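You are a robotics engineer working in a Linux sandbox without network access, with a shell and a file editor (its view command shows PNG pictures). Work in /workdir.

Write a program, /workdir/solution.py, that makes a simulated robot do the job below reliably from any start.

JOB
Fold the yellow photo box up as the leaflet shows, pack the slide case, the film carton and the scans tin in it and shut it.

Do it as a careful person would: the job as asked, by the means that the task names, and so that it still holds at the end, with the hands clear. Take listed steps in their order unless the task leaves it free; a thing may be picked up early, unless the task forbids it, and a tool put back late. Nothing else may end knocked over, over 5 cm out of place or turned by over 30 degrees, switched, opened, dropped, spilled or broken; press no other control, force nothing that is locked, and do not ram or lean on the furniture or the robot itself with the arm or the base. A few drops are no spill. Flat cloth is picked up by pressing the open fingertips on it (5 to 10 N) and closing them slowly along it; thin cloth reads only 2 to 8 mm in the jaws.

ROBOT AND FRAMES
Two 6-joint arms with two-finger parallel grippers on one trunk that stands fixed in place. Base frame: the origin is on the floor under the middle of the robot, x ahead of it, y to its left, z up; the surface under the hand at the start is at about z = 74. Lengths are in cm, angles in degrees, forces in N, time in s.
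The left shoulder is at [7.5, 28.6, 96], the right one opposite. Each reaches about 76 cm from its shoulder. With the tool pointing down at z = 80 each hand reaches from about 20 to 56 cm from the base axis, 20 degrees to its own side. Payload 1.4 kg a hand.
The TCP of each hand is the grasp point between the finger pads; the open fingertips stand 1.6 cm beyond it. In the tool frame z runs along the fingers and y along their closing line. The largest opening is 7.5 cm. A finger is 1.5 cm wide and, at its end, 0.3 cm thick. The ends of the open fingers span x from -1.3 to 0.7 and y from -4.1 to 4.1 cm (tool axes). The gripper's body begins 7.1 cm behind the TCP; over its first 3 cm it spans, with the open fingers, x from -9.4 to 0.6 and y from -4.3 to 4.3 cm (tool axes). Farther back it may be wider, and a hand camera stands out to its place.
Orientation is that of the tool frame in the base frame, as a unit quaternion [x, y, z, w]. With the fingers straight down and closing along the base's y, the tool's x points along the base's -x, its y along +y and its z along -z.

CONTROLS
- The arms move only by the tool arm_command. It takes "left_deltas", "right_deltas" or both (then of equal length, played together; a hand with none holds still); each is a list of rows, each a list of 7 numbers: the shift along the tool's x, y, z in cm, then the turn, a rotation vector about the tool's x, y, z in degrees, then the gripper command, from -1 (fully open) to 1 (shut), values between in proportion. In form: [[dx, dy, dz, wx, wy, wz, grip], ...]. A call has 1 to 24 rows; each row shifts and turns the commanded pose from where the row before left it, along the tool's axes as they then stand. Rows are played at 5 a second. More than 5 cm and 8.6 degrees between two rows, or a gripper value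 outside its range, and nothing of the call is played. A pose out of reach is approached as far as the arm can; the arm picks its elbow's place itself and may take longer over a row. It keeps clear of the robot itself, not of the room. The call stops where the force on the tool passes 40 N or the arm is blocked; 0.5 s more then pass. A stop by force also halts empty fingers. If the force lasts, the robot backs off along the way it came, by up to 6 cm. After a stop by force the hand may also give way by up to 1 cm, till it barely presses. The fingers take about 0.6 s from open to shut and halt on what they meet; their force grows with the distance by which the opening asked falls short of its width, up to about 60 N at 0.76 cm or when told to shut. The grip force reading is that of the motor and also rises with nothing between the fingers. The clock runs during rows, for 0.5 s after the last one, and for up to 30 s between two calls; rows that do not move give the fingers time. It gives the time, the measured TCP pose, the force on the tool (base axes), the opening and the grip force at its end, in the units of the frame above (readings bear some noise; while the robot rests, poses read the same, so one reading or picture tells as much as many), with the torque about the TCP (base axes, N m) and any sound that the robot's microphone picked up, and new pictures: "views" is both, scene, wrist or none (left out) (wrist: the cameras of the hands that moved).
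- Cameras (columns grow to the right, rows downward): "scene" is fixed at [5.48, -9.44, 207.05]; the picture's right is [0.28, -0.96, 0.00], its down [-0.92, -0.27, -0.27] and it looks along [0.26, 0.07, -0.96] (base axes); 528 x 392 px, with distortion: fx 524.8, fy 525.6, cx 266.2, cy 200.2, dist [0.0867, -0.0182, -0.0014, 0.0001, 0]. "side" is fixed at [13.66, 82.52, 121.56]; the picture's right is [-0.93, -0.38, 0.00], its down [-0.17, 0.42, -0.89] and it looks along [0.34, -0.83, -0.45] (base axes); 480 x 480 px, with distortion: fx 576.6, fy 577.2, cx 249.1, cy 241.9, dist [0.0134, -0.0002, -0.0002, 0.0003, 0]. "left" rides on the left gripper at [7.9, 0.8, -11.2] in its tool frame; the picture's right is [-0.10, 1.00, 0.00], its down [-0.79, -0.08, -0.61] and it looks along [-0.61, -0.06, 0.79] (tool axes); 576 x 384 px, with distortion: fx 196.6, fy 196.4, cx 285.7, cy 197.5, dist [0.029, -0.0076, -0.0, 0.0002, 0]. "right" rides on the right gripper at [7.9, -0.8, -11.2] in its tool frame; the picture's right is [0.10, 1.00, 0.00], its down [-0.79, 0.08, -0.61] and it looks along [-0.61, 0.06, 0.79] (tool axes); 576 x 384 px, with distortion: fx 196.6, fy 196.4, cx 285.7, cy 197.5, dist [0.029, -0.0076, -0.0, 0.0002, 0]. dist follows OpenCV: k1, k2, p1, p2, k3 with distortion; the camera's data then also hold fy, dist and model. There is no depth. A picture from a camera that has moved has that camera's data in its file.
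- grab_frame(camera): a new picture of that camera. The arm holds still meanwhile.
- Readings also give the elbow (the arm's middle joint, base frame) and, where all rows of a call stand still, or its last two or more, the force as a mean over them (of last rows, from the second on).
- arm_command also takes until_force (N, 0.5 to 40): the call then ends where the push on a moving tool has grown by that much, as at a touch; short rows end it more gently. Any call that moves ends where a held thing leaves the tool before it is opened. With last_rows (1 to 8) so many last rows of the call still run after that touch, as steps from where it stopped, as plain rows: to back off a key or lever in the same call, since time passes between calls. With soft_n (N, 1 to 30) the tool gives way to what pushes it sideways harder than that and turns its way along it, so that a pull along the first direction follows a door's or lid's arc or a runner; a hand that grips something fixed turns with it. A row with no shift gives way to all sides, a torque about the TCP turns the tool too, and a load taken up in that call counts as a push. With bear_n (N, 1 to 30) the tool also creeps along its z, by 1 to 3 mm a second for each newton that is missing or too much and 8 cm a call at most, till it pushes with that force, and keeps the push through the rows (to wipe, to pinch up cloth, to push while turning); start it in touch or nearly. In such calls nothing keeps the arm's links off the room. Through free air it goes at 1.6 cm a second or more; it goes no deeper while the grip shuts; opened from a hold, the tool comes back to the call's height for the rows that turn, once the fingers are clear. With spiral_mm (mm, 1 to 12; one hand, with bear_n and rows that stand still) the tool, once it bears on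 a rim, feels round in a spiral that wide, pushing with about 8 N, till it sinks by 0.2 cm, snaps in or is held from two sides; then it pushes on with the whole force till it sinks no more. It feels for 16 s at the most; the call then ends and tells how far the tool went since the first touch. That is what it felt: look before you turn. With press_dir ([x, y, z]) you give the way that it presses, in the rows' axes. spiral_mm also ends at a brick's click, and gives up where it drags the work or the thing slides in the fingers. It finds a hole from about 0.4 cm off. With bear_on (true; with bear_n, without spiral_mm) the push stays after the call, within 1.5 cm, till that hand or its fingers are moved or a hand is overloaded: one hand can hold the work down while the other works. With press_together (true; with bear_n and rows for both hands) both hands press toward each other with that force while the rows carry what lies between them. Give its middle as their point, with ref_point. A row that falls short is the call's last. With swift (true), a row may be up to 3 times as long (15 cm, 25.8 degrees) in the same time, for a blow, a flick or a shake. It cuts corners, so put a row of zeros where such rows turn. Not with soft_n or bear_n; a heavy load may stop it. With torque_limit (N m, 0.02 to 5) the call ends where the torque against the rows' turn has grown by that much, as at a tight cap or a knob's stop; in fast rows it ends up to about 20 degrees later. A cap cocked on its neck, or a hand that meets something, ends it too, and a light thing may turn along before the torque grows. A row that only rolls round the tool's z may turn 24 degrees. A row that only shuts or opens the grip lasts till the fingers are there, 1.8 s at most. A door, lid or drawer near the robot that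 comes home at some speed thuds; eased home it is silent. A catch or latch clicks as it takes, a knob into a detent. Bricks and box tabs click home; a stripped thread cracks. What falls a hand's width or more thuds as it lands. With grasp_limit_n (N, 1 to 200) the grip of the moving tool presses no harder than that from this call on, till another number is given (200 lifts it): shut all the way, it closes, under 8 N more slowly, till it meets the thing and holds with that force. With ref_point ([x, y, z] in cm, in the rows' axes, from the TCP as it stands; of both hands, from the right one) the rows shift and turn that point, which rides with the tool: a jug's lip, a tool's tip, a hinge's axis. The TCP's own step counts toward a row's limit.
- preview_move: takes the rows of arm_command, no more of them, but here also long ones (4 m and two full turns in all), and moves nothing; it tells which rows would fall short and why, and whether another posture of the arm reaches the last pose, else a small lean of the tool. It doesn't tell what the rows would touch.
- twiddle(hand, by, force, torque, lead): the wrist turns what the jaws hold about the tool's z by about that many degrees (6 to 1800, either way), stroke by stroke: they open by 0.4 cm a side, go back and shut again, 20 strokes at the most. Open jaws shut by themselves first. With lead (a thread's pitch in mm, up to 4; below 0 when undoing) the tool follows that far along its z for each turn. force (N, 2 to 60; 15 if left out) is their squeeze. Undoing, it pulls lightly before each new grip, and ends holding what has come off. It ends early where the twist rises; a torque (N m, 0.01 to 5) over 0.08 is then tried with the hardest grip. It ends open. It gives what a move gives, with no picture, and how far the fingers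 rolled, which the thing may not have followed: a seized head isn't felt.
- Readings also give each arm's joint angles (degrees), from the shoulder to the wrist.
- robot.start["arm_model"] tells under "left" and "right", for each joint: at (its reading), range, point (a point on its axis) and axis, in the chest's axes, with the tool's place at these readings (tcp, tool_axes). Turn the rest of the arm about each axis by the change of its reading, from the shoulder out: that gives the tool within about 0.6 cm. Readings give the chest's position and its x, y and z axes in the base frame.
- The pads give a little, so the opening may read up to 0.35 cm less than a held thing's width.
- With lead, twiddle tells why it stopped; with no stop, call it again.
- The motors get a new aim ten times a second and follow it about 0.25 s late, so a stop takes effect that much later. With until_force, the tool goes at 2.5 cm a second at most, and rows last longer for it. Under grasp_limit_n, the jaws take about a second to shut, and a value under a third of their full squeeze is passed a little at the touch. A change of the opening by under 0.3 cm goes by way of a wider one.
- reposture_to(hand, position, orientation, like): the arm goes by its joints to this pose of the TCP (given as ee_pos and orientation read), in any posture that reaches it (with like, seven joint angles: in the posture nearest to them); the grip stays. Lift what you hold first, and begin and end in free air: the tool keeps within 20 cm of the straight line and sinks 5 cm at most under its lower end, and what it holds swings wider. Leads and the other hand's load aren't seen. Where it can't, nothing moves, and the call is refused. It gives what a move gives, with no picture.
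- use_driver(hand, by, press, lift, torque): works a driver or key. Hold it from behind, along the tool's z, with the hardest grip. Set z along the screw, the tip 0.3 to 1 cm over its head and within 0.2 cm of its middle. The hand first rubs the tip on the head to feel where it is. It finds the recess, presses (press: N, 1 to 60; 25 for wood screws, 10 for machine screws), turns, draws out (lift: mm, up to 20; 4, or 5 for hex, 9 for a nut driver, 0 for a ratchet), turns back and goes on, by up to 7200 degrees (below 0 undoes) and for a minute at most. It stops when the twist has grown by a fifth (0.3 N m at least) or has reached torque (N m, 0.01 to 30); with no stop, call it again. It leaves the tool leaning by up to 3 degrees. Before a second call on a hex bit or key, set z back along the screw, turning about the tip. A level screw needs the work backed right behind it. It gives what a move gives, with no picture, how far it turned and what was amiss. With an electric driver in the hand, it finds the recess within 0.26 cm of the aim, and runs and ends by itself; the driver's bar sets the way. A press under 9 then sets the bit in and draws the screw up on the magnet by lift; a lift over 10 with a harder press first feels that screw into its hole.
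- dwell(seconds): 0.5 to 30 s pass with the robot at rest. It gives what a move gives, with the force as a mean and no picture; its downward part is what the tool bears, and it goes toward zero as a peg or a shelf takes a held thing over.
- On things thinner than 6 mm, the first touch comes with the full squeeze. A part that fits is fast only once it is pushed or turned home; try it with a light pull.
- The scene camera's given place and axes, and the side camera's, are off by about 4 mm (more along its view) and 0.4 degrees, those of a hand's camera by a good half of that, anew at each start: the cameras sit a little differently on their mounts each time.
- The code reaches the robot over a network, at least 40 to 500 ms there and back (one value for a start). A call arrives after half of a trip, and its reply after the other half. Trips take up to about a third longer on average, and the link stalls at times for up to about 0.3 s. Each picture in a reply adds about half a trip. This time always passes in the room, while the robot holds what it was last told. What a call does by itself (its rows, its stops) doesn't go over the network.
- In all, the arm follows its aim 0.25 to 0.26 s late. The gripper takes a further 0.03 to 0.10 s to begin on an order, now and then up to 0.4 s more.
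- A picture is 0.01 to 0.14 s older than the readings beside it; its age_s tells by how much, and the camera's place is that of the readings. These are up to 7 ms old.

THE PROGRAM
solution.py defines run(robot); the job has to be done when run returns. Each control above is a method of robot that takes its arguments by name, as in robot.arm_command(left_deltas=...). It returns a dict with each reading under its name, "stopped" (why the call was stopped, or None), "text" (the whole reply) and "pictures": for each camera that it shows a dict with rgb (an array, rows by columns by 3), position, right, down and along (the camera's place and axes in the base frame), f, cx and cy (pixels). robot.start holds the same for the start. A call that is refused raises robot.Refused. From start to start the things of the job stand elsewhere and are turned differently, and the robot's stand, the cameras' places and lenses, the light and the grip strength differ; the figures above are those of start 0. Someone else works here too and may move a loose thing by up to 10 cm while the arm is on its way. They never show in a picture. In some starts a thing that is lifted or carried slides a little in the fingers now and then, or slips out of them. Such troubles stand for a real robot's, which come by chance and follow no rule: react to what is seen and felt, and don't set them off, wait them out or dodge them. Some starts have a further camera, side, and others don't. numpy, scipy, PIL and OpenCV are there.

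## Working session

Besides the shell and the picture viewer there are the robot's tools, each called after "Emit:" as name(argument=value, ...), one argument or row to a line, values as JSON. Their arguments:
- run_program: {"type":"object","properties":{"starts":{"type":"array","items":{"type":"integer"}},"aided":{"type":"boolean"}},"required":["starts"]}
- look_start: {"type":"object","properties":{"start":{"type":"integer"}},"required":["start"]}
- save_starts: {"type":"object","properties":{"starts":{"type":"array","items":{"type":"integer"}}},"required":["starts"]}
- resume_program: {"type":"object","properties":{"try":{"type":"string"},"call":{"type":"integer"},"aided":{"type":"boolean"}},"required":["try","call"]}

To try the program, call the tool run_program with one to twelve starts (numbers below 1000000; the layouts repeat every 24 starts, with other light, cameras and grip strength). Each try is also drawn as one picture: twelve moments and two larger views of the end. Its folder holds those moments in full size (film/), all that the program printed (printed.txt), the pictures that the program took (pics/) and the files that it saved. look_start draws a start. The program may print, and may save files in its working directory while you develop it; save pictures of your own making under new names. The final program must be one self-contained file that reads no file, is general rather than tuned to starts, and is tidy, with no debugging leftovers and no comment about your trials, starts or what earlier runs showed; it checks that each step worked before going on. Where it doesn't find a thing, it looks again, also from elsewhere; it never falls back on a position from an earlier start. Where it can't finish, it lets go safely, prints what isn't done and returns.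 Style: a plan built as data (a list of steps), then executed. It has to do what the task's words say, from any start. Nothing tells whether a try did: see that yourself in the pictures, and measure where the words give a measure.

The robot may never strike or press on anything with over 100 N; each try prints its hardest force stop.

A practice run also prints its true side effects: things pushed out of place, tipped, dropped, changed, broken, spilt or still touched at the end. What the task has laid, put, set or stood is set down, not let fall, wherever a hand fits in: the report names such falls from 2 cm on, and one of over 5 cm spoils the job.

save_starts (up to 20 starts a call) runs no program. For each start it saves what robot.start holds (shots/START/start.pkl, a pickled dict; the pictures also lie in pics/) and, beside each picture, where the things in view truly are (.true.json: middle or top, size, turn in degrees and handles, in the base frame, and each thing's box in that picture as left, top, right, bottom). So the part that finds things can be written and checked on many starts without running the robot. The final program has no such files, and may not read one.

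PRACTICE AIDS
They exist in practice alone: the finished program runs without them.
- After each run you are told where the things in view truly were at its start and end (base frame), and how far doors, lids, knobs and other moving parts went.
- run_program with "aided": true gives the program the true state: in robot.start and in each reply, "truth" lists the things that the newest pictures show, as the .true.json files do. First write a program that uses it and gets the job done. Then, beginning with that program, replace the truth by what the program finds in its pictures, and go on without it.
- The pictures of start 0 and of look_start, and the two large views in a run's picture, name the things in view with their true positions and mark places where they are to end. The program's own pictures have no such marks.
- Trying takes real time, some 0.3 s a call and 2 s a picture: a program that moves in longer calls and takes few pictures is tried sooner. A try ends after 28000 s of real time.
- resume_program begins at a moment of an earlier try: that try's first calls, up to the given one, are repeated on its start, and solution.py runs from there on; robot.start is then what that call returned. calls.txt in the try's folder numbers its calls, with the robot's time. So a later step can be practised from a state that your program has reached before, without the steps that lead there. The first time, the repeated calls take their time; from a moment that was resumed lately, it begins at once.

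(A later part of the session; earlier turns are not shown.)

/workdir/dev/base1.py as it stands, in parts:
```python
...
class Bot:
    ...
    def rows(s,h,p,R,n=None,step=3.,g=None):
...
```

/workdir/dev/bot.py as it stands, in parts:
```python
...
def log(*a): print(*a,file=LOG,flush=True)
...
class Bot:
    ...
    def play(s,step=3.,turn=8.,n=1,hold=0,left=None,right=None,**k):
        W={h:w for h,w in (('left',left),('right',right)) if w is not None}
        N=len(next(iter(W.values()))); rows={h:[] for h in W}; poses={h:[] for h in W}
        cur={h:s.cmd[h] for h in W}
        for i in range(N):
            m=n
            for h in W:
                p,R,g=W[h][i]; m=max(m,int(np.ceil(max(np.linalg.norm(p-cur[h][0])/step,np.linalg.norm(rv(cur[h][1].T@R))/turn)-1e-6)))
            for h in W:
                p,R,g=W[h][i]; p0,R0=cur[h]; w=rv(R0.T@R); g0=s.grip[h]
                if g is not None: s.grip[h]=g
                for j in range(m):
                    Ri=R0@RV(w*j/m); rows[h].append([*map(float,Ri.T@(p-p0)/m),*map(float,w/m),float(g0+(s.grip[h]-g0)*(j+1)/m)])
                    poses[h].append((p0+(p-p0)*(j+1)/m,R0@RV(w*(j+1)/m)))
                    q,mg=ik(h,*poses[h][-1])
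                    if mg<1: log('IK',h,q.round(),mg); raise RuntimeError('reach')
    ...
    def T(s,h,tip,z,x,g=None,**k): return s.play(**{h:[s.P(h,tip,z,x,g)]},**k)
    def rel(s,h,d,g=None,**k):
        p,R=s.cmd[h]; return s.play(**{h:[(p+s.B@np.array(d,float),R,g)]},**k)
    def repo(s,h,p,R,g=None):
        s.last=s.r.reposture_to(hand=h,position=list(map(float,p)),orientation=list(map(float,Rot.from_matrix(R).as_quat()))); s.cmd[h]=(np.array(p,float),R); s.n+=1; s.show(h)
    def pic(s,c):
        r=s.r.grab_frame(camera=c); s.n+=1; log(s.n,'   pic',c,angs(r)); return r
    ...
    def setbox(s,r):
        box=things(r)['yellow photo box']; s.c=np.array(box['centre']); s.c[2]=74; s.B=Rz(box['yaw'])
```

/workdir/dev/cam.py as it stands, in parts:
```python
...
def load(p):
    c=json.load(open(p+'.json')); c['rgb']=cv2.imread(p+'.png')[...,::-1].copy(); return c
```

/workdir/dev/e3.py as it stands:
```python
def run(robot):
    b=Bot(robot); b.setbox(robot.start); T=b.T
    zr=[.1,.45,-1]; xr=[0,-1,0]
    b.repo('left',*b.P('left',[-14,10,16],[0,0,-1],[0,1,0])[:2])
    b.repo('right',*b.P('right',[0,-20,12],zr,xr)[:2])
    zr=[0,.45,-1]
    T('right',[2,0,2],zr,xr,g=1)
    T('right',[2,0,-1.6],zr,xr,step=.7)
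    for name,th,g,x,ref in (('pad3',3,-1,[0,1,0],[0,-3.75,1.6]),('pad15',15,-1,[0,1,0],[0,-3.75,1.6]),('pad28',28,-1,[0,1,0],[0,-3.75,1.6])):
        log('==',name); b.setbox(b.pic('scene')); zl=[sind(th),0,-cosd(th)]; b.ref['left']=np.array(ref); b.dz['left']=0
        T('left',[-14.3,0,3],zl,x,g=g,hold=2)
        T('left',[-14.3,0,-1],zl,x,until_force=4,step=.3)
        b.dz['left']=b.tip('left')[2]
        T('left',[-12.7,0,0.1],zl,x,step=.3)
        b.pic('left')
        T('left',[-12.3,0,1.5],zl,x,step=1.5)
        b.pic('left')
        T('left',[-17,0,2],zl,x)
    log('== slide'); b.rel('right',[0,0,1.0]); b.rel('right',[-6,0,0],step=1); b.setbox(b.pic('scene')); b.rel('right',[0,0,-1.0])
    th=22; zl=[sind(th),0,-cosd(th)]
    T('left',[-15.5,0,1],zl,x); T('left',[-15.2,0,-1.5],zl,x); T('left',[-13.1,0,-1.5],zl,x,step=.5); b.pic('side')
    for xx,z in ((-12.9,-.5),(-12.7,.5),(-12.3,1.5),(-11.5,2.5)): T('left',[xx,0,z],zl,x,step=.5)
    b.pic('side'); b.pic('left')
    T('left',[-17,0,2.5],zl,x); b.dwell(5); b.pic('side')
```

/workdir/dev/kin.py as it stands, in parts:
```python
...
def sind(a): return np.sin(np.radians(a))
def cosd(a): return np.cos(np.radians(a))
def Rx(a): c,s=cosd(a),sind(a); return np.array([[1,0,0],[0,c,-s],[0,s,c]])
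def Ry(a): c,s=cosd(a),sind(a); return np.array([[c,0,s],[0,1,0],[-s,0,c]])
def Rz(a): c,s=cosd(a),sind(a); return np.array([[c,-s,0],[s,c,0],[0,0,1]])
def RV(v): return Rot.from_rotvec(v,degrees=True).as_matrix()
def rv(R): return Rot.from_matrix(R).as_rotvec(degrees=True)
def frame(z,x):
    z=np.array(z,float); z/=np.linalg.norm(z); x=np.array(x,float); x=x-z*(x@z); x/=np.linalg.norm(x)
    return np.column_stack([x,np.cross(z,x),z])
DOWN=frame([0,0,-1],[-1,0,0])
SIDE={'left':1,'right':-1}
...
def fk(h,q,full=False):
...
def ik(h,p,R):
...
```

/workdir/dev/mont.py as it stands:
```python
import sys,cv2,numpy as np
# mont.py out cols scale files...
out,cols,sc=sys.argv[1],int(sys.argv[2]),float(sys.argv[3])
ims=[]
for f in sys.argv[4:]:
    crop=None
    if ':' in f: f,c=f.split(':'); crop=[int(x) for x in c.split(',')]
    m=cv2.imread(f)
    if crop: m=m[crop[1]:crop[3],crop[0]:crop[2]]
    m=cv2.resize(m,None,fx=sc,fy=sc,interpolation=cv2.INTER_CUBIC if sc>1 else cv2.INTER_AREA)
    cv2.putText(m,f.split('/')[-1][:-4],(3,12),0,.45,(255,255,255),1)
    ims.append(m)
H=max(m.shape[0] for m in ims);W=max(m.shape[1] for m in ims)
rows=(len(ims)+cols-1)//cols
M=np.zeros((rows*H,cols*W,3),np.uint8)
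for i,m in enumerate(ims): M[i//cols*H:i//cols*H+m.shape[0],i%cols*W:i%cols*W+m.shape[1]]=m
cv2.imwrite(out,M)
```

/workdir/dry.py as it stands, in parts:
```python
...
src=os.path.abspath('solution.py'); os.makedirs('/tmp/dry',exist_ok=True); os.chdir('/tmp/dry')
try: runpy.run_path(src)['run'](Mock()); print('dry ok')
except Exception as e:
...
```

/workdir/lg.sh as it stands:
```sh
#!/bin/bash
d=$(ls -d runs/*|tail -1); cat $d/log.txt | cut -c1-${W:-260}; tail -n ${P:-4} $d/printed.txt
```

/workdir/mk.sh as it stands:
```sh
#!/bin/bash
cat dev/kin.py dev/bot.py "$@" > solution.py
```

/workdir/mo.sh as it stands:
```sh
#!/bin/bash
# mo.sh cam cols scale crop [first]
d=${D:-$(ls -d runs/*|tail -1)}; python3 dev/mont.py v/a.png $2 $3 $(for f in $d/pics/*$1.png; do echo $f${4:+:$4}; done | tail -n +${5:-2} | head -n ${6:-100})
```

Emit:
run_program(
  starts=[4],
  aided=true,
)

```text
start 4: the program ran to its end; ended at 69 s after 46 calls; force stops 0; side effects: lab box is still touched; picture: runs/011_start4/film.png
truly, at the start (base frame, cm): yellow photo box middle [46.4, 6.8, 74.1], turned -10.0 degrees; slide case middle [43.4, -26.5, 75.1], turned -178.0 degrees; yellow photo box inside top [46.4, 7.0, 74.3], turned -10.0 degrees; film carton middle [68.9, -16.6, 75.9], turned 145.0 degrees; scans tin middle [48.6, -15.7, 74.9], turned 83.0 degrees; yellow photo box left side middle [35.3, 8.9, 74.1], turned to -0.0 degrees (shut 90.0, open 0.0); yellow photo box left front ear middle [33.4, -1.2, 74.1], turned to -0.0 degrees (shut 90.0, open 0.0); yellow photo box left back ear middle [37.1, 18.9, 74.1], turned to 0.0 degrees (shut 90.0, open 0.0); yellow photo box front wall middle [44.5, -3.3, 74.1], turned to -0.0 degrees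 (shut 90.0, open 0.0); yellow photo box inner wall middle [43.5, -9.2, 74.1], turned to -0.0 degrees (shut 90.0, open 0.0); yellow photo box wall top middle [44.0, -6.3, 74.1], turned to -0.0 degrees (shut 90.0, open 0.0); yellow photo box back wall middle [48.3, 17.0, 74.1], turned to -0.0 degrees (shut 90.0, open 0.0); yellow photo box left lid wing middle [40.0, 28.8, 74.1], turned to 0.0 degrees (shut 90.0, open 0.0); yellow photo box right front ear middle [55.7, -5.3, 74.1], turned to -0.0 degrees (shut 90.0, open 0.0); yellow photo box right side middle [57.5, 4.8, 74.1], turned to -0.0 degrees (shut 90.0, open 0.0); yellow photo box lid middle [50.0, 26.6, 74.1], turned to 0.0 degrees (shut 90.0, open 0.0)
truly, at the end (base frame, cm): yellow photo box middle [48.2, 6.3, 74.1], turned -17.0 degrees; slide case middle [43.4, -26.5, 75.1], turned -178.0 degrees; yellow photo box inside top [48.3, 6.4, 74.3], turned -17.0 degrees; film carton middle [68.9, -16.6, 75.9], turned 145.0 degrees; scans tin middle [48.6, -16.2, 74.9], turned 81.0 degrees; yellow photo box left side middle [37.4, 9.6, 74.1], turned to 0.0 degrees (shut 90.0, open 0.0); yellow photo box front wall middle [45.2, -3.6, 74.2], turned to 0.2 degrees (shut 90.0, open 0.0); yellow photo box left front ear middle [34.4, -0.3, 74.2], turned to 0.3 degrees (shut 90.0, open 0.0); yellow photo box wall top middle [44.3, -6.5, 74.2], turned to 0.0 degrees (shut 90.0, open 0.0); yellow photo box left back ear middle [40.4, 19.4, 74.2], turned to 0.7 degrees (shut 90.0, open 0.0); yellow photo box back wall middle [51.2, 16.2, 74.2], turned to 0.0 degrees (shut 90.0, open 0.0); yellow photo box inner wall middle [43.5, -9.3, 74.2], turned to -0.0 degrees (shut 90.0, open 0.0); yellow photo box right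 side middle [59.0, 3.0, 74.2], turned to 0.0 degrees (shut 90.0, open 0.0); yellow photo box right front ear middle [56.0, -6.8, 74.2], turned to 0.0 degrees (shut 90.0, open 0.0); yellow photo box right back ear middle [62.0, 12.8, 74.2], turned to 0.1 degrees (shut 90.0, open 0.0); yellow photo box left lid wing middle [44.4, 28.8, 74.2], turned to 0.0 degrees (shut 90.0, open 0.0)
truly, parts that move: yellow photo box left side turns from 90 (shut) to 0 (open) degrees: -0 at the start, -0.1 to -0 on the way, 0 at the end; yellow photo box left front ear turns from 90 (shut) to 0 (open) degrees: -0 at the start, -0 to 0.3 on the way, 0.3 at the end; yellow photo box left back ear turns from 90 (shut) to 0 (open) degrees: 0 at the start, 0 to 0.7 on the way, 0.7 at the end; yellow photo box front wall turns from 90 (shut) to 0 (open) degrees: -0 at the start, -0 to 0.2 on the way, 0.2 at the end; yellow photo box inner wall turns from 90 (shut) to 0 (open) degrees: -0 at the start, -0 to -0 on the way, -0 at the end; yellow photo box wall top turns from 90 (shut) to 0 (open) degrees: -0 at the start, -0 to -0 on the way, 0 at the end; yellow photo box back wall turns from 90 (shut) to 0 (open) degrees: -0 at the start, -0 to 0.1 on the way, 0 at the end; yellow photo box left lid wing turns from 90 (shut) to 0 (open) degrees: 0 at the start, 0 to 0 on the way, 0 at the end
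```

```bash
cd /workdir; ./lg.sh; ./mo.sh left 4 2 170,80,400,260
```

```text
1 l [-14.47 10.04 15.94] e [-0.47 0.04 -0.06] 3.3 F [2.7 -0.8 0.5] g 7.5   B46.4,6.8,74.1,-10
2 r [-0.71 -20.73 12.00] e [-0.71 -0.73 0.00] 4.7 F [-0.3 -0.7 1.8] g 7.5   B46.4,6.8,74.1,-10
3 r [2.50 0.34 2.40] e [0.50 0.34 0.40] 2.1 F [-3.1 -3.7 0.2] g 0.0   B46.4,6.8,74.1,-10
4 r [1.80 -0.20 0.43] e [-0.20 -0.20 2.03] 0.7 F [-1.0 -5.5 29.2] g 0.0   B46.4,6.8,74.1,-10
== pad3
5    pic scene  B46.4,6.8,74.1,-10
6 l [-16.24 4.95 9.37] e [-1.94 4.95 6.37] 2.4 F [-1.6 0.5 0.6] g 7.5   B46.4,6.8,74.1,-10
    ! left hand out of reach, approached as far as the arm can: row 4 (row 4: the arm would meet the other arm; short by 2.6 cm and 0.0 degrees)
7 l [-16.18 4.81 8.12] e [-1.88 4.81 9.12] 2.0 F [-0.7 0.4 1.0] g 7.5   B46.4,6.8,74.1,-10
    ! left hand out of reach, approached as far as the arm can: row 8 (row 8: the arm would meet the other arm; short by 0.3 cm and 0.0 degrees)
9 l [-16.04 4.82 0.35] e [-3.34 4.82 0.25] 1.8 F [0.2 -0.9 -1.8] g 7.5   B46.4,6.8,74.1,-10
    ! left hand out of reach, approached as far as the arm can: row 7 (row 7: the arm would meet the other arm; short by 0.3 cm and 0.0 degrees)
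10    pic left  B46.4,6.8,74.1,-10
11 l [-16.05 4.82 0.37] e [-3.75 4.82 -1.13] 1.8 F [0.2 -0.4 -2.3] g 7.5   B46.4,6.8,74.1,-10
    ! left hand out of reach, approached as far as the arm can: row 1 (row 1: the arm would meet the other arm; short by 1.4 cm and 0.0 degrees)
12    pic left  B46.4,6.8,74.1,-10
13 l [-20.94 5.02 1.12] e [-3.94 5.02 -0.88] 2.7 F [1.6 -0.5 -0.8] g 7.5   B46.4,6.9,74.1,-10
== pad15
14    pic scene  B46.4,6.9,74.1,-10
15 l [-18.40 4.89 2.18] e [-4.10 4.89 -0.82] 2.0 F [-0.3 0.1 0.9] g 7.5   B46.4,6.9,74.1,-10
16 l [-18.43 5.04 -1.29] e [-4.13 5.04 -0.29] 2.2 F [-2.0 -0.9 2.3] g 7.48 STOP  B46.4,6.9,74.1,-10
17 l [-17.61 5.32 -0.03] e [-4.91 5.32 -0.13] 3.2 F [-9.2 -1.3 15.1] g 7.46   B46.8,6.9,74.1,-11
18    pic left  B46.8,6.9,74.1,-11
19 l [-16.17 5.02 0.88] e [-3.87 5.02 -0.62] 1.4 F [0.7 0.0 -1.8] g 7.5   B46.8,6.9,74.1,-11
20    pic left  B46.8,6.9,74.1,-11
21 l [-21.19 5.07 1.71] e [-4.19 5.07 -0.29] 2.7 F [1.1 0.2 -0.3] g 7.5   B46.8,6.9,74.1,-11
== pad28
22    pic scene  B46.8,6.9,74.1,-11
23 l [-18.60 4.97 2.56] e [-4.30 4.97 -0.44] 2.5 F [1.3 -0.8 -1.0] g 7.5   B46.8,6.9,74.1,-11
24 l [-18.52 4.85 -1.37] e [-4.22 4.85 -0.37] 2.3 F [-0.6 -0.5 2.0] g 7.5   B46.8,6.9,74.1,-11
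25 l [-16.93 5.08 -0.32] e [-4.23 5.08 -0.42] 1.8 F [-1.9 0.8 1.8] g 7.5   B46.8,6.9,74.1,-11
26    pic left  B46.8,6.9,74.1,-11
27 l [-16.05 4.86 1.01] e [-3.75 4.86 -0.49] 1.1 F [-0.4 0.1 -1.7] g 7.5   B46.8,6.9,74.1,-11
28    pic left  B46.8,6.9,74.1,-11
29 l [-20.99 4.76 1.52] e [-3.99 4.76 -0.48] 2.5 F [0.2 -2.0 -1.8] g 7.5   B46.8,6.9,74.1,-11
== slide
30 r [1.87 -0.04 1.27] e [0.25 0.10 1.87] 0.9 F [1.0 0.6 -0.9] g 0.0   B46.8,6.9,74.1,-11
31 r [-4.75 -0.47 1.20] e [-0.37 -0.33 1.80] 1.6 F [2.7 3.6 -1.1] g 0.0   B46.1,7.0,74.1,-12
32    pic scene  B46.1,7.0,74.1,-12
33 r [-4.03 -0.43 0.99] e [-0.37 -0.26 2.59] 1.5 F [2.7 0.9 9.6] g 0.0   B46.1,7.0,74.1,-12
34 l [-19.09 4.78 0.93] e [-3.59 4.78 -0.07] 1.4 F [-0.1 0.3 0.9] g 7.5   B46.1,7.0,74.1,-12
35 l [-19.38 5.63 -1.25] e [-4.18 5.63 0.25] 2.8 F [-15.9 -3.3 28.1] g 7.48  LBE=1 B46.7,6.9,74.2,-13
36 l [-17.33 6.10 -1.24] e [-4.23 6.10 0.26] 4.4 F [-15.1 0.2 22.3] g 7.46  LBE=1 B48.2,6.3,74.2,-17
37    pic side LBE=1 B48.2,6.3,74.2,-17
38 l [-17.10 5.42 -0.90] e [-4.20 5.42 -0.40] 2.1 F [-0.6 0.6 -1.2] g 7.5  LBE=1 B48.2,6.3,74.1,-17
39 l [-16.70 4.95 -0.01] e [-4.00 4.95 -0.51] 1.2 F [-0.8 -0.4 -2.4] g 7.5  LBE=1 B48.2,6.3,74.1,-17
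40 l [-16.26 4.85 1.03] e [-3.96 4.85 -0.47] 1.2 F [-0.0 -0.9 -1.7] g 7.5  LBE=1 B48.2,6.3,74.1,-17
41 l [-15.47 4.83 2.05] e [-3.97 4.83 -0.45] 1.4 F [0.5 -0.9 -2.1] g 7.5  LBE=1 B48.2,6.3,74.1,-17
42    pic side LBE=1 B48.2,6.3,74.1,-17
43    pic left LBE=1 B48.2,6.3,74.1,-17
44 l [-21.21 4.91 2.24] e [-4.21 4.91 -0.26] 3.1 F [1.9 -0.2 -0.7] g 7.5  LBE=1 B48.2,6.3,74.1,-17
45    dwell 5 LBE=1 B48.2,6.3,74.1,-17
46    pic side LBE=1 B48.2,6.3,74.1,-17
```

```bash
cd /workdir; grep -m2 "'text'" runs/006_start9/log.txt | cut -c1-1200
python3 - <<'E'
import mujoco,os
print(mujoco.__version__)
E
```

```text
{'stopped': None, 'text': 'every row is in reach', 'every row is in reach': '', 'pictures': {}}
{'stopped': None, 'text': 'right hand would fall short: row 1, 2 (row 1: the arm would meet the other arm; short by 20.1 cm and 0.0 degrees; no clear posture reaches the last pose from here)', 'right hand would fall short': 'row 1, 2 (row 1: the arm would meet the other arm; short by 20.1 cm and 0.0 degrees; no clear posture reaches the last pose from here)', 'pictures': {}}
3.10.0
```

```bash
cd /workdir; cat > dev/e4.py <<'E'
def run(robot):
    import time
    b=Bot(robot); rng=np.random.default_rng(1); out=[]; t0=time.time()
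    b.repo('left',np.array([34,38,92.]),DOWN); b.repo('right',np.array([34,-38,92.]),DOWN)
    def rnd(h,p):
        for _ in range(200):
            a=rng.uniform(0,360); t=rng.uniform(0,1)**1.3*70; d=rng.uniform(0,360)
            z=np.array([sind(t)*cosd(d),sind(t)*sind(d),-cosd(t)])
            if z[1]*SIDE[h]>.35: continue
            R=frame(z,[cosd(a),sind(a),0])
            if ik(h,p,R)[1]>5: return R
    def ok(h,a,c):
        w=rv(a[1].T@c[1]); return all(ik(h,a[0]+(c[0]-a[0])*t,a[1]@RV(w*t))[1]>3 for t in np.linspace(0,1,12))
    def row(a,c,g): return [*map(float,a[1].T@(c[0]-a[0])),*map(float,rv(a[1].T@c[1])),g]
    for g in (-1,1):
        b.play(left=[(*b.cmd['left'],g)],right=[(*b.cmd['right'],g)],n=4,hold=6)
        b.repo('left',np.array([34,38,92.]),DOWN); b.repo('right',np.array([34,-38,92.]),DOWN)
        n=0
        while n<600:
            h,o=('left','right') if rng.random()<.5 else ('right','left')
            if rng.random()<.25:
                p=np.array([rng.uniform(6,18),rng.uniform(-15,45)*SIDE[h],rng.uniform(74,88)]); p0=p+[rng.uniform(12,25),rng.uniform(-5,5),rng.uniform(0,5)]
                R=rnd(h,p0)
                if R is None or not ok(h,b.cmd[h],(p0,R)) or not ok(h,(p0,R),(p,R)): continue
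                r=robot.preview_move(**{h+'_deltas':[row(b.cmd[h],(p0,R),g),row((p0,R),(p,R),g)]})
                out.append((g,h,(p0,R),(p,R),b.cmd[o],r['text']))
            else:
                po=np.array([rng.uniform(26,50),rng.uniform(-15,15),rng.uniform(75,85)]); Ro=rnd(o,po)
                p=po+rng.normal(size=3)*[6,3,3]; p[2]=max(p[2],75); p0=p+[rng.uniform(-8,8),SIDE[h]*rng.uniform(22,32),rng.uniform(0,6)]; R=rnd(h,p)
                if R is None or Ro is None or not(ok(o,b.cmd[o],(po,Ro)) and ok(h,b.cmd[h],(p0,R)) and ok(h,(p0,R),(p,R))): continue
                r=robot.preview_move(**{h+'_deltas':[row(b.cmd[h],(p0,R),g),row((p0,R),(p,R),g)],o+'_deltas':[row(b.cmd[o],(po,Ro),g),[0.]*6+[g]]})
                out.append((g,h,(p0,R),(p,R),(po,Ro),r['text']))
            n+=1
            if n%50==0: pickle.dump(out,open('prev.pkl','wb'))
            if time.time()-t0>(450 if g<0 else 900): break
    pickle.dump(out,open('prev.pkl','wb')); log(len(out),time.time()-t0)
E
./mk.sh dev/e4.py
```

```text
(no output)
```

Emit:
run_program(
  starts=[4],
)

```text
start 4: the program ran to its end; ended at 509 s after 1204 calls; force stops 0; side effects: none; picture: runs/012_start4/film.png
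truly, at the start (base frame, cm): yellow photo box middle [46.4, 6.8, 74.1], turned -10.0 degrees; slide case middle [43.4, -26.5, 75.1], turned -178.0 degrees; yellow photo box inside top [46.4, 7.0, 74.3], turned -10.0 degrees; film carton middle [68.9, -16.6, 75.9], turned 145.0 degrees; scans tin middle [48.6, -15.7, 74.9], turned 83.0 degrees; yellow photo box left side middle [35.3, 8.9, 74.1], turned to -0.0 degrees (shut 90.0, open 0.0); yellow photo box left front ear middle [33.4, -1.2, 74.1], turned to -0.0 degrees (shut 90.0, open 0.0); yellow photo box left back ear middle [37.1, 18.9, 74.1], turned to 0.0 degrees (shut 90.0, open 0.0); yellow photo box front wall middle [44.5, -3.3, 74.1], turned to -0.0 degrees (shut 90.0, open 0.0); yellow photo box inner wall middle [43.5, -9.2, 74.1], turned to -0.0 degrees (shut 90.0, open 0.0); yellow photo box wall top middle [44.0, -6.3, 74.1], turned to -0.0 degrees (shut 90.0, open 0.0); yellow photo box back wall middle [48.3, 17.0, 74.1], turned to -0.0 degrees (shut 90.0, open 0.0); yellow photo box left lid wing middle [40.0, 28.8, 74.1], turned to 0.0 degrees (shut 90.0, open 0.0); yellow photo box right front ear middle [55.7, -5.3, 74.1], turned to -0.0 degrees (shut 90.0, open 0.0); yellow photo box right side middle [57.5, 4.8, 74.1], turned to -0.0 degrees (shut 90.0, open 0.0); yellow photo box lid middle [50.0, 26.6, 74.1], turned to 0.0 degrees (shut 90.0, open 0.0)
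truly, at the end (base frame, cm): yellow photo box middle [46.4, 6.8, 74.1], turned -10.0 degrees; slide case middle [43.4, -26.5, 75.1], turned -178.0 degrees; yellow photo box inside top [46.4, 7.0, 74.3], turned -10.0 degrees; film carton middle [68.9, -16.6, 75.9], turned 145.0 degrees; scans tin middle [48.6, -15.7, 74.9], turned 83.0 degrees; yellow photo box left lid wing middle [40.0, 28.8, 74.1], turned to 0.0 degrees (shut 90.0, open 0.0); yellow photo box lid flap middle [51.7, 35.8, 74.1], turned to 0.0 degrees (shut 90.0, open 0.0); yellow photo box left back ear middle [37.1, 18.9, 74.1], turned to 0.0 degrees (shut 90.0, open 0.0); yellow photo box lid middle [50.0, 26.6, 74.1], turned to 0.0 degrees (shut 90.0, open 0.0); yellow photo box back wall middle [48.3, 17.0, 74.1], turned to -0.0 degrees (shut 90.0, open 0.0); yellow photo box left side middle [35.3, 8.9, 74.1], turned to -0.0 degrees (shut 90.0, open 0.0); yellow photo box right lid wing middle [60.1, 25.1, 74.1], turned to 0.0 degrees (shut 90.0, open 0.0); yellow photo box inner wall middle [43.5, -9.2, 74.1], turned to -0.0 degrees (shut 90.0, open 0.0); yellow photo box wall top middle [44.0, -6.3, 74.1], turned to -0.0 degrees (shut 90.0, open 0.0); yellow photo box right back ear middle [59.4, 14.9, 74.1], turned to 0.0 degrees (shut 90.0, open 0.0); yellow photo box front wall middle [44.5, -3.3, 74.1], turned to -0.0 degrees (shut 90.0, open 0.0)
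truly, parts that move: yellow photo box left side turns from 90 (shut) to 0 (open) degrees: -0 at the start, -0 to -0 on the way, -0 at the end; yellow photo box left front ear turns from 90 (shut) to 0 (open) degrees: -0 at the start, -0 to -0 on the way, -0 at the end; yellow photo box left back ear turns from 90 (shut) to 0 (open) degrees: 0 at the start, 0 to 0 on the way, 0 at the end; yellow photo box front wall turns from 90 (shut) to 0 (open) degrees: -0 at the start, -0 to -0 on the way, -0 at the end; yellow photo box inner wall turns from 90 (shut) to 0 (open) degrees: -0 at the start, -0 to -0 on the way, -0 at the end; yellow photo box wall top turns from 90 (shut) to 0 (open) degrees: -0 at the start, -0 to -0 on the way, -0 at the end; yellow photo box back wall turns from 90 (shut) to 0 (open) degrees: -0 at the start, -0 to -0 on the way, -0 at the end; yellow photo box left lid wing turns from 90 (shut) to 0 (open) degrees: 0 at the start, 0 to 0 on the way, 0 at the end
```

```bash
cd /workdir; ./lg.sh | tail -2; python3 - <<'E'
import pickle,glob,re,collections
o=pickle.load(open(sorted(glob.glob('runs/*/prev.pkl'))[-1],'rb'))
c=collections.Counter(re.sub(r'\d+\.\d+','#',x[-1])[:190] for x in o)
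for k,v in c.most_common(14): print(v,k)
E
```

```text
8 r [34.00 -37.97 90.42] e [0.00 0.03 0.02] 0.3 F [-0.6 0.7 0.3] g 0.0  
1196 860.0817134380341
284 right hand would fall short: row 2 (row 2: the arm would meet the other arm; short by # cm and # degrees; another posture of the arm reaches the last pose)
269 left hand would fall short: row 2 (row 2: the arm would meet the other arm; short by # cm and # degrees; another posture of the arm reaches the last pose)
237 every row is in reach
144 right hand would fall short: row 2 (row 2: the arm would meet the robot's body; short by # cm and # degrees; no clear posture reaches the last pose from here)
128 left hand would fall short: row 2 (row 2: the arm would meet the robot's body; short by # cm and # degrees; no clear posture reaches the last pose from here)
20 right hand would fall short: row 1, 2 (row 1: the arm would meet the robot's body; short by # cm and # degrees; no clear posture reaches the last pose from here; it does with the tool turned
19 left hand would fall short: row 1, 2 (row 1: the arm would meet the robot's body; short by # cm and # degrees; no clear posture reaches the last pose from here)
18 right hand would fall short: row 2 (row 2: the arm would meet the robot's body; short by # cm and # degrees; no clear posture reaches the last pose from here; it does with the tool turned by
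12 right hand would fall short: row 1, 2 (row 1: the arm would meet the robot's body; short by # cm and # degrees; no clear posture reaches the last pose from here)
11 left hand would fall short: row 2 (row 2: the arm would meet the robot's body; short by # cm and # degrees; no clear posture reaches the last pose from here; it does with the tool turned by 
8 left hand would fall short: row 1, 2 (row 1: the arm would meet the robot's body; short by # cm and # degrees; another posture of the arm reaches the last pose)
8 left hand would fall short: row 1, 2 (row 1: the arm would meet the robot's body; short by # cm and # degrees; no clear posture reaches the last pose from here; it does with the tool turned 
8 right hand would fall short: row 1, 2 (row 1: the arm would meet the robot's body; short by # cm and # degrees; another posture of the arm reaches the last pose)
6 left hand would fall short: row 2 (row 2: the arm would meet the other arm; short by # cm and # degrees; another posture of the arm reaches the last pose)
right hand would fall short: row 1,
```

```bash
cd /workdir; cp runs/012_start4/prev.pkl dev/prev.pkl; cat > dev/fitcol.py <<'E'
import sys; sys.path.insert(0,'dev')
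from kin import *
import re
from scipy.optimize import least_squares
o=pickle.load(open('dev/prev.pkl','rb'))
def frames(h,p,R):
    q,_=ik(h,p,R); s=SIDE[h]; _,_,P,A=fk(h,q,True)
    R3=Rz(-s*q[0])@Ry(q[1]+q[2]); R4=R3@Ry(q[3]); R5=R4@Rx(-s*(q[4]-90))
    return np.array([np.c_[Rz(-s*q[0])@Ry(q[1]),P[1]],np.c_[R3,P[3]],np.c_[R4,P[4]],np.c_[R5,P[4]],np.c_[R,p]])
S=[]
for g,h,a,c,ot,t in o:
    oh='right' if h=='left' else 'left'
    m=re.match(h+r' hand would fall short: row 2 \(row 2: the arm would meet (the other arm|the robot.s body); short by ([\d.]+) cm and ([\d.]+)',t)
    if m and t.count('would fall')==1:
        d=c[0]-a[0]; p=c[0]-d/np.linalg.norm(d)*float(m[2]); k=0 if 'other' in m[1] else 1
        if float(m[2])>np.linalg.norm(d)-.3: continue
    elif t.startswith('every'): p=c[0]; k=2
    else: continue
    F={h:frames(h,p,c[1]),oh:frames(oh,*ot)}
    S.append((k,g,F['left'],F['right'],h))
K=np.array([s[0] for s in S]); G=np.array([s[1] for s in S]); FL=np.array([s[2] for s in S]); FR=np.array([s[3] for s in S]); H=np.array([s[4]=='left' for s in S])
# link, a, b, r, finger sign
C=[(1,[-5,0,-22],[0,0,-2],3.8,0),(1,[0,-1.5,0],[0,1.5,0],3.5,0),(2,[-7,0,0],[-3,0,0],3.5,0),(2,[-5,0,-4],[0,0,-6],2.5,0),
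(3,[0,0,-1],[0,0,5],3.2,0),(4,[-7,-3,-8.5],[-7,3,-8.5],2,0),(4,[-1,-3,-8.5],[-1,3,-8.5],2,0),(4,[-2,0,-12],[7.9,0,-12],1.,0),(4,[8.5,0,-12],[8.6,0,-12.1],2,0),
(4,[-.3,.3,1],[-1,1,-6],.8,1),(4,[-1,.5,-1],[-8,1,-6.5],1,1)]
def caps(X,F,s,G):
    A=[];B=[];Rr=[];N=[]
    for i,(l,_,_,_,fs) in enumerate(C):
        x=X[7*i:7*i+7]
        for sg in ((1,-1) if fs else (s,)):
            for arr,v in ((A,x[:3]),(B,x[3:6])):
                v=np.tile(v*[1,sg,1],(len(F),1))
                if fs: v[:,1]+=sg*(1-G)/2*3.75
                arr.append(np.einsum('nij,nj->ni',F[:,l,:,:3],v)+F[:,l,:,3])
            Rr.append(x[6]); N.append(i)
    return np.stack(A,1),np.stack(B,1),np.array(Rr),N
def segd(a,b,c,d):
    u=b-a;v=d-c;w=a-c; uu=(u*u).sum(-1);vv=(v*v).sum(-1);uv=(u*v).sum(-1);uw=(u*w).sum(-1);vw=(v*w).sum(-1)
    s=np.clip((uv*vw-vv*uw)/(uu*vv-uv*uv+1e-9),0,1); t=np.clip((uv*s+vw)/(vv+1e-9),0,1); s=np.clip((uv*t-uw)/(uu+1e-9),0,1)
    return np.linalg.norm(w+s[...,None]*u-t[...,None]*v,axis=-1)
def dist(X):
    a,b,r,N=caps(X,FL,1,G); c,d,r2,_=caps(X,FR,-1,G)
    D=segd(a[:,:,None],b[:,:,None],c[:,None],d[:,None])-r[:,None]-r2
    e=np.where(H[:,None,None],a,c); f=np.where(H[:,None,None],b,d); x=X[-7:]
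    P=e[:,:,None]+(f-e)[:,:,None]*np.linspace(0,1,5)[:,None]
    q=np.stack([P[...,0]-x[0],np.abs(P[...,1])-x[1],np.abs(P[...,2]-(x[2]+x[3])/2)-(x[2]-x[3])/2],-1)
    db=np.linalg.norm(np.maximum(q,0),axis=-1)+np.minimum(q.max(-1),0)
    dc=np.where(P[...,2]<x[2],np.hypot(P[...,0]-x[4],P[...,1])-x[5],99)
    return D.reshape(len(D),-1).min(1),(np.minimum(db,dc)-r[:,None]).reshape(len(D),-1).min(1)
X0=np.r_[np.concatenate([np.r_[a,b,r] for l,a,b,r,f in C]),11,40,87,80,0,8,0]
def res(X):
    da,db=dist(X)
    return np.r_[np.where(K==0,da,np.minimum(da,0)),np.where(K==1,db,np.minimum(db,0)),(X-X0)*.15]
print(np.bincount(K))
s=least_squares(res,X0,loss='soft_l1',f_scale=.3,max_nfev=25)
da,db=dist(s.x)
print('arm',np.percentile(da[K==0],[0,2,10,50,90,98,100]),'body',np.percentile(db[K==1],[0,2,10,50,90,98,100]),'free',np.sort(np.minimum(da,db)[K==2])[:4])
for i,c in enumerate(C): print(c[0],s.x[7*i:7*i+7].round(1).tolist(),c[4])
print(s.x[-7:]); np.save('dev/col.npy',s.x)
E
time python3 dev/fitcol.py
```

```text
[559 302 237]
arm [-0.94 -0.56 -0.35  0.01  0.4   0.91  1.71] body [-0.79 -0.5  -0.29 -0.01  0.39  2.32  4.31] free [-0.79 -0.78 -0.43 -0.37]
1 [0.4, -5.0, -21.3, 0.2, 1.6, -2.1, 3.7] 0
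1 [0.5, -1.8, 1.6, 0.8, 1.5, -0.1, 3.1] 0
2 [-7.5, -0.5, 0.8, -3.0, 0.7, 0.4, 2.7] 0
2 [-7.3, -0.3, -2.3, 1.4, -0.6, -2.9, 2.7] 0
3 [-0.5, -0.3, -1.5, -0.1, -0.3, 1.5, 2.8] 0
4 [-8.4, -4.5, -8.1, -9.9, 1.3, -9.5, 0.2] 0
4 [-0.9, -4.2, -6.7, -0.7, 5.1, -8.2, 0.1] 0
4 [-2.0, -0.7, -12.2, 10.6, -0.2, -12.3, -0.2] 0
4 [8.7, 0.0, -12.8, 9.4, 1.6, -12.0, 0.7] 0
4 [0.8, 0.3, 1.5, 0.8, 2.6, -6.4, 0.1] 1
4 [-0.5, 0.7, 0.1, -9.8, 2.5, -6.0, 0.1] 1
[16.26 43.73 86.42 78.94  0.    8.    0.  ]
real	1m41.531s
user	1m26.040s
sys	0m17.713s
```

```bash
cd /workdir; cat >> dev/kin.py <<'E'
CAPS=[(0,(-3,0,-22),(0,0,-2),3.7),(0,(.6,-1.8,.7),(.6,1.8,.7),3.2),(1,(-7.5,0,.8),(-3,0,.4),2.8),(1,(-7.3,0,-2.3),(1.4,0,-2.9),2.8),
(2,(-4.4,0,-18.1),(-4.4,0,-12),2.85),(2,(-8.8,-4.2,-8.5),(-8.8,4.2,-8.5),.7),(2,(-.6,-4.4,-7.8),(-.6,4.4,-7.8),.6),
(2,(-8.8,-4,-8.5),(-.6,-4,-7.8),.7),(2,(-8.8,4,-8.5),(-.6,4,-7.8),.7),(2,(-2,0,-12.2),(9,0,-12.2),.5),(2,(8.9,-.5,-12.2),(8.9,.5,-12.2),1.3)]
FING=[((.5,.2,1.5),(.5,2.4,-6.4),.25),((-.7,.2,1.3),(-9.5,2.4,-6.2),.25),((-.7,.2,1.3),(-9.3,.2,-6.2),.25),((.5,.2,1.5),(.5,.2,-6.4),.2)]
def capsules(h,p,R,g):
    q,_=ik(h,p,R); s=SIDE[h]; _,_,P,_=fk(h,q,True); R3=Rz(-s*q[0])@Ry(q[1]+q[2])
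    F=[(R3,P[3]),(R3@Ry(q[3]),P[4]),(R,p)]; o=np.array([0,(1-g)*1.875,0])
    C=CAPS+[(2,(a+o)*[1,k,1],(b+o)*[1,k,1],r) for a,b,r in FING for k in (1,-1)]
    return np.array([F[l][0]@a+F[l][1] for l,a,b,r in C]),np.array([F[l][0]@b+F[l][1] for l,a,b,r in C]),np.array([c[3] for c in C])
def segd(a,b,c,d):
    u=b-a;v=d-c;w=a-c; uu=(u*u).sum(-1);vv=(v*v).sum(-1);uv=(u*v).sum(-1);uw=(u*w).sum(-1);vw=(v*w).sum(-1)
    s=np.clip((uv*vw-vv*uw)/(uu*vv-uv*uv+1e-9),0,1); t=np.clip((uv*s+vw)/(vv+1e-9),0,1); s=np.clip((uv*t-uw)/(uu+1e-9),0,1)
    return np.linalg.norm(w+s[...,None]*u-t[...,None]*v,axis=-1)
def arm_gap(A,B):
    D=segd(A[0][:,None],A[1][:,None],B[0][None],B[1][None])-A[2][:,None]-B[2]
    return D.min(),np.unravel_index(D.argmin(),D.shape)
def body_gap(A):
    P=A[0][:,None]+(A[1]-A[0])[:,None]*np.linspace(0,1,5)[:,None]
    q=np.stack([P[...,0]-16.2,np.abs(P[...,1])-43.7,np.abs(P[...,2]-82.7)-3.7],-1)
    return (np.linalg.norm(np.maximum(q,0),axis=-1)+np.minimum(q.max(-1),0)-A[2][:,None]).min()
E
python3 - <<'E'
s=open('dev/bot.py').read()
s=s.replace("""        for h in W:
            rows[h]+=""","""        worst=(9,)
        for j in range(len(rows[h])):
            C={a:capsules(a,*(poses[a][j] if a in W else s.cmd[a]),rows[a][j][6] if a in W else s.grip[a]) for a in SIDE}
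            worst=min(worst,(*arm_gap(C['left'],C['right']),j),*[(body_gap(C[a]),'body '+a,j) for a in W],key=lambda t:t[0])
        if worst[0]<.7: log('  CLEARANCE',worst)
        for h in W:
            rows[h]+=""")
open('dev/bot.py','w').write(s)
s=open('dry.py').read()
s=s.replace("print('dry ok')","print('dry ok'); os.system('grep -A1 CLEAR log.txt | cut -c1-100 | head -20')")
open('dry.py','w').write(s)
s=open('dev/e3.py').read()
s=s.replace("zr=[0,.45,-1]","zr=[0,.9,-1]").replace("T('right',[2,0,","T('right',[4,0,").replace("zl=[sind(th),0,-cosd(th)]","zl=[sind(th),-.1,-cosd(th)]").replace("-1.6],zr","-1.9],zr")
s=s.replace("b.rel('right',[0,0,1.0]); b.rel('right',[-6,0,0],step=1); b.setbox(b.pic('scene')); b.rel('right',[0,0,-1.0])","T('left',[-20,4,8],[0,0,-1],x); b.rel('right',[0,0,.8]); b.rel('right',[-6,0,0],step=1); b.setbox(b.pic('scene')); b.rel('right',[0,0,-.8])")
open('dev/e3.py','w').write(s)
E
./mk.sh dev/e3.py; python3 dry.py 4
```

```text
  CLEARANCE (np.float64(0.509674090952382), (np.int64(2), np.int64(1)), 5)
6 l [-14.30 0.00 3.00] e [0.00 0.00 -0.00] 0.0 F [-0.0 0.8 0.3] g 7.5   B46.4,6.8,74.1,-10
--
  CLEARANCE (np.float64(0.2928826869689001), (np.int64(2), np.int64(1)), 5)
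7 l [-14.30 -0.00 -1.00] e [0.00 -0.00 -0.00] 0.0 F [-0.0 0.8 0.3] g 7.5   B46.4,6.8,74.1,-10
--
  CLEARANCE (np.float64(-0.3567811023845815), (np.int64(2), np.int64(1)), 5)
8 l [-12.70 0.00 0.10] e [0.00 0.00 -0.00] 0.0 F [-0.0 0.8 0.3] g 7.5   B46.4,6.8,74.1,-10
--
  CLEARANCE (np.float64(-0.9786790907916352), (np.int64(2), np.int64(1)), 0)
10 l [-12.30 0.00 1.50] e [0.00 0.00 -0.00] 0.0 F [-0.0 0.8 0.3] g 7.5   B46.4,6.8,74.1,-10
--
  CLEARANCE (np.float64(0.5945945760939013), (np.int64(2), np.int64(1)), 0)
12 l [-17.00 0.00 2.00] e [0.00 0.00 -0.00] 0.0 F [-0.0 0.8 0.3] g 7.5   B46.4,6.8,74.1,-10
--
  CLEARANCE (np.float64(-0.22291272523325445), (np.int64(13), np.int64(6)), 4)
36 l [-13.10 0.00 -1.50] e [0.00 0.00 -0.00] 0.0 F [-0.0 0.8 0.3] g 7.5   B46.4,6.8,74.1,-10
--
  CLEARANCE (np.float64(-0.4650412997960542), (np.int64(13), np.int64(8)), 2)
38 l [-12.90 0.00 -0.50] e [0.00 0.00 -0.00] 0.0 F [-0.0 0.8 0.3] g 7.5   B46.4,6.8,74.1,-10
dry ok
```

```bash
cd /workdir; python3 - <<'E'
s=open('dev/e3.py').read()
s=s.replace("xr=[0,-1,0]","xr=[-1,-.3,0]").replace("sind(th),-.1,","sind(th),-.15,").replace("[-6,0,0]","[-5,0,0]")
open('dev/e3.py','w').write(s)
E
./mk.sh dev/e3.py; python3 dry.py 4
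```

```text
dry ok
```

Emit:
run_program(
  starts=[4],
  aided=true,
)

```text
start 4: the program ran to its end; ended at 72 s after 46 calls; force stops 2, the hardest at 48 N; side effects: none; picture: runs/013_start4/film.png
truly, at the start (base frame, cm): yellow photo box middle [46.4, 6.8, 74.1], turned -10.0 degrees; slide case middle [43.4, -26.5, 75.1], turned -178.0 degrees; yellow photo box inside top [46.4, 7.0, 74.3], turned -10.0 degrees; film carton middle [68.9, -16.6, 75.9], turned 145.0 degrees; scans tin middle [48.6, -15.7, 74.9], turned 83.0 degrees; yellow photo box left side middle [35.3, 8.9, 74.1], turned to -0.0 degrees (shut 90.0, open 0.0); yellow photo box left front ear middle [33.4, -1.2, 74.1], turned to -0.0 degrees (shut 90.0, open 0.0); yellow photo box left back ear middle [37.1, 18.9, 74.1], turned to 0.0 degrees (shut 90.0, open 0.0); yellow photo box front wall middle [44.5, -3.3, 74.1], turned to -0.0 degrees (shut 90.0, open 0.0); yellow photo box inner wall middle [43.5, -9.2, 74.1], turned to -0.0 degrees (shut 90.0, open 0.0); yellow photo box wall top middle [44.0, -6.3, 74.1], turned to -0.0 degrees (shut 90.0, open 0.0); yellow photo box back wall middle [48.3, 17.0, 74.1], turned to -0.0 degrees (shut 90.0, open 0.0); yellow photo box left lid wing middle [40.0, 28.8, 74.1], turned to 0.0 degrees (shut 90.0, open 0.0); yellow photo box right front ear middle [55.7, -5.3, 74.1], turned to -0.0 degrees (shut 90.0, open 0.0); yellow photo box right side middle [57.5, 4.8, 74.1], turned to -0.0 degrees (shut 90.0, open 0.0); yellow photo box lid middle [50.0, 26.6, 74.1], turned to 0.0 degrees (shut 90.0, open 0.0)
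truly, at the end (base frame, cm): yellow photo box middle [48.5, 7.7, 74.2], turned -8.0 degrees; slide case middle [43.4, -26.5, 75.1], turned -178.0 degrees; yellow photo box inside top [48.6, 7.9, 74.3], turned -8.0 degrees; film carton middle [68.9, -16.6, 75.9], turned 145.0 degrees; scans tin middle [48.6, -15.7, 74.9], turned 83.0 degrees; yellow photo box left side middle [37.3, 9.4, 74.2], turned to 0.0 degrees (shut 90.0, open 0.0); yellow photo box front wall middle [47.0, -2.5, 74.2], turned to 0.0 degrees (shut 90.0, open 0.0); yellow photo box wall top middle [46.6, -5.4, 74.2], turned to -0.0 degrees (shut 90.0, open 0.0); yellow photo box left back ear middle [38.9, 19.5, 74.2], turned to 0.2 degrees (shut 90.0, open 0.0); yellow photo box left front ear middle [35.9, -0.8, 74.2], turned to 0.0 degrees (shut 90.0, open 0.0); yellow photo box back wall middle [50.0, 17.9, 74.2], turned to -0.0 degrees (shut 90.0, open 0.0); yellow photo box right side middle [59.7, 6.1, 74.2], turned to 0.0 degrees (shut 90.0, open 0.0); yellow photo box inner wall middle [46.2, -8.4, 74.2], turned to -0.0 degrees (shut 90.0, open 0.0); yellow photo box right front ear middle [58.2, -4.1, 74.2], turned to 0.0 degrees (shut 90.0, open 0.0); yellow photo box right back ear middle [61.2, 16.2, 74.2], turned to 0.0 degrees (shut 90.0, open 0.0); yellow photo box left lid wing middle [41.4, 29.5, 74.2], turned to 0.0 degrees (shut 90.0, open 0.0)
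truly, parts that move: yellow photo box left side turns from 90 (shut) to 0 (open) degrees: -0 at the start, -0 to 0.1 on the way, 0 at the end; yellow photo box left front ear turns from 90 (shut) to 0 (open) degrees: -0 at the start, -0 to -0 on the way, 0 at the end; yellow photo box left back ear turns from 90 (shut) to 0 (open) degrees: 0 at the start, 0 to 0.2 on the way, 0.2 at the end; yellow photo box front wall turns from 90 (shut) to 0 (open) degrees: -0 at the start, -0 to -0 on the way, 0 at the end; yellow photo box inner wall turns from 90 (shut) to 0 (open) degrees: -0 at the start, -0 to -0 on the way, -0 at the end; yellow photo box wall top turns from 90 (shut) to 0 (open) degrees: -0 at the start, -0 to -0 on the way, -0 at the end; yellow photo box back wall turns from 90 (shut) to 0 (open) degrees: -0 at the start, -0 to -0 on the way, -0 at the end; yellow photo box left lid wing turns from 90 (shut) to 0 (open) degrees: 0 at the start, 0 to 0 on the way, 0 at the end
```

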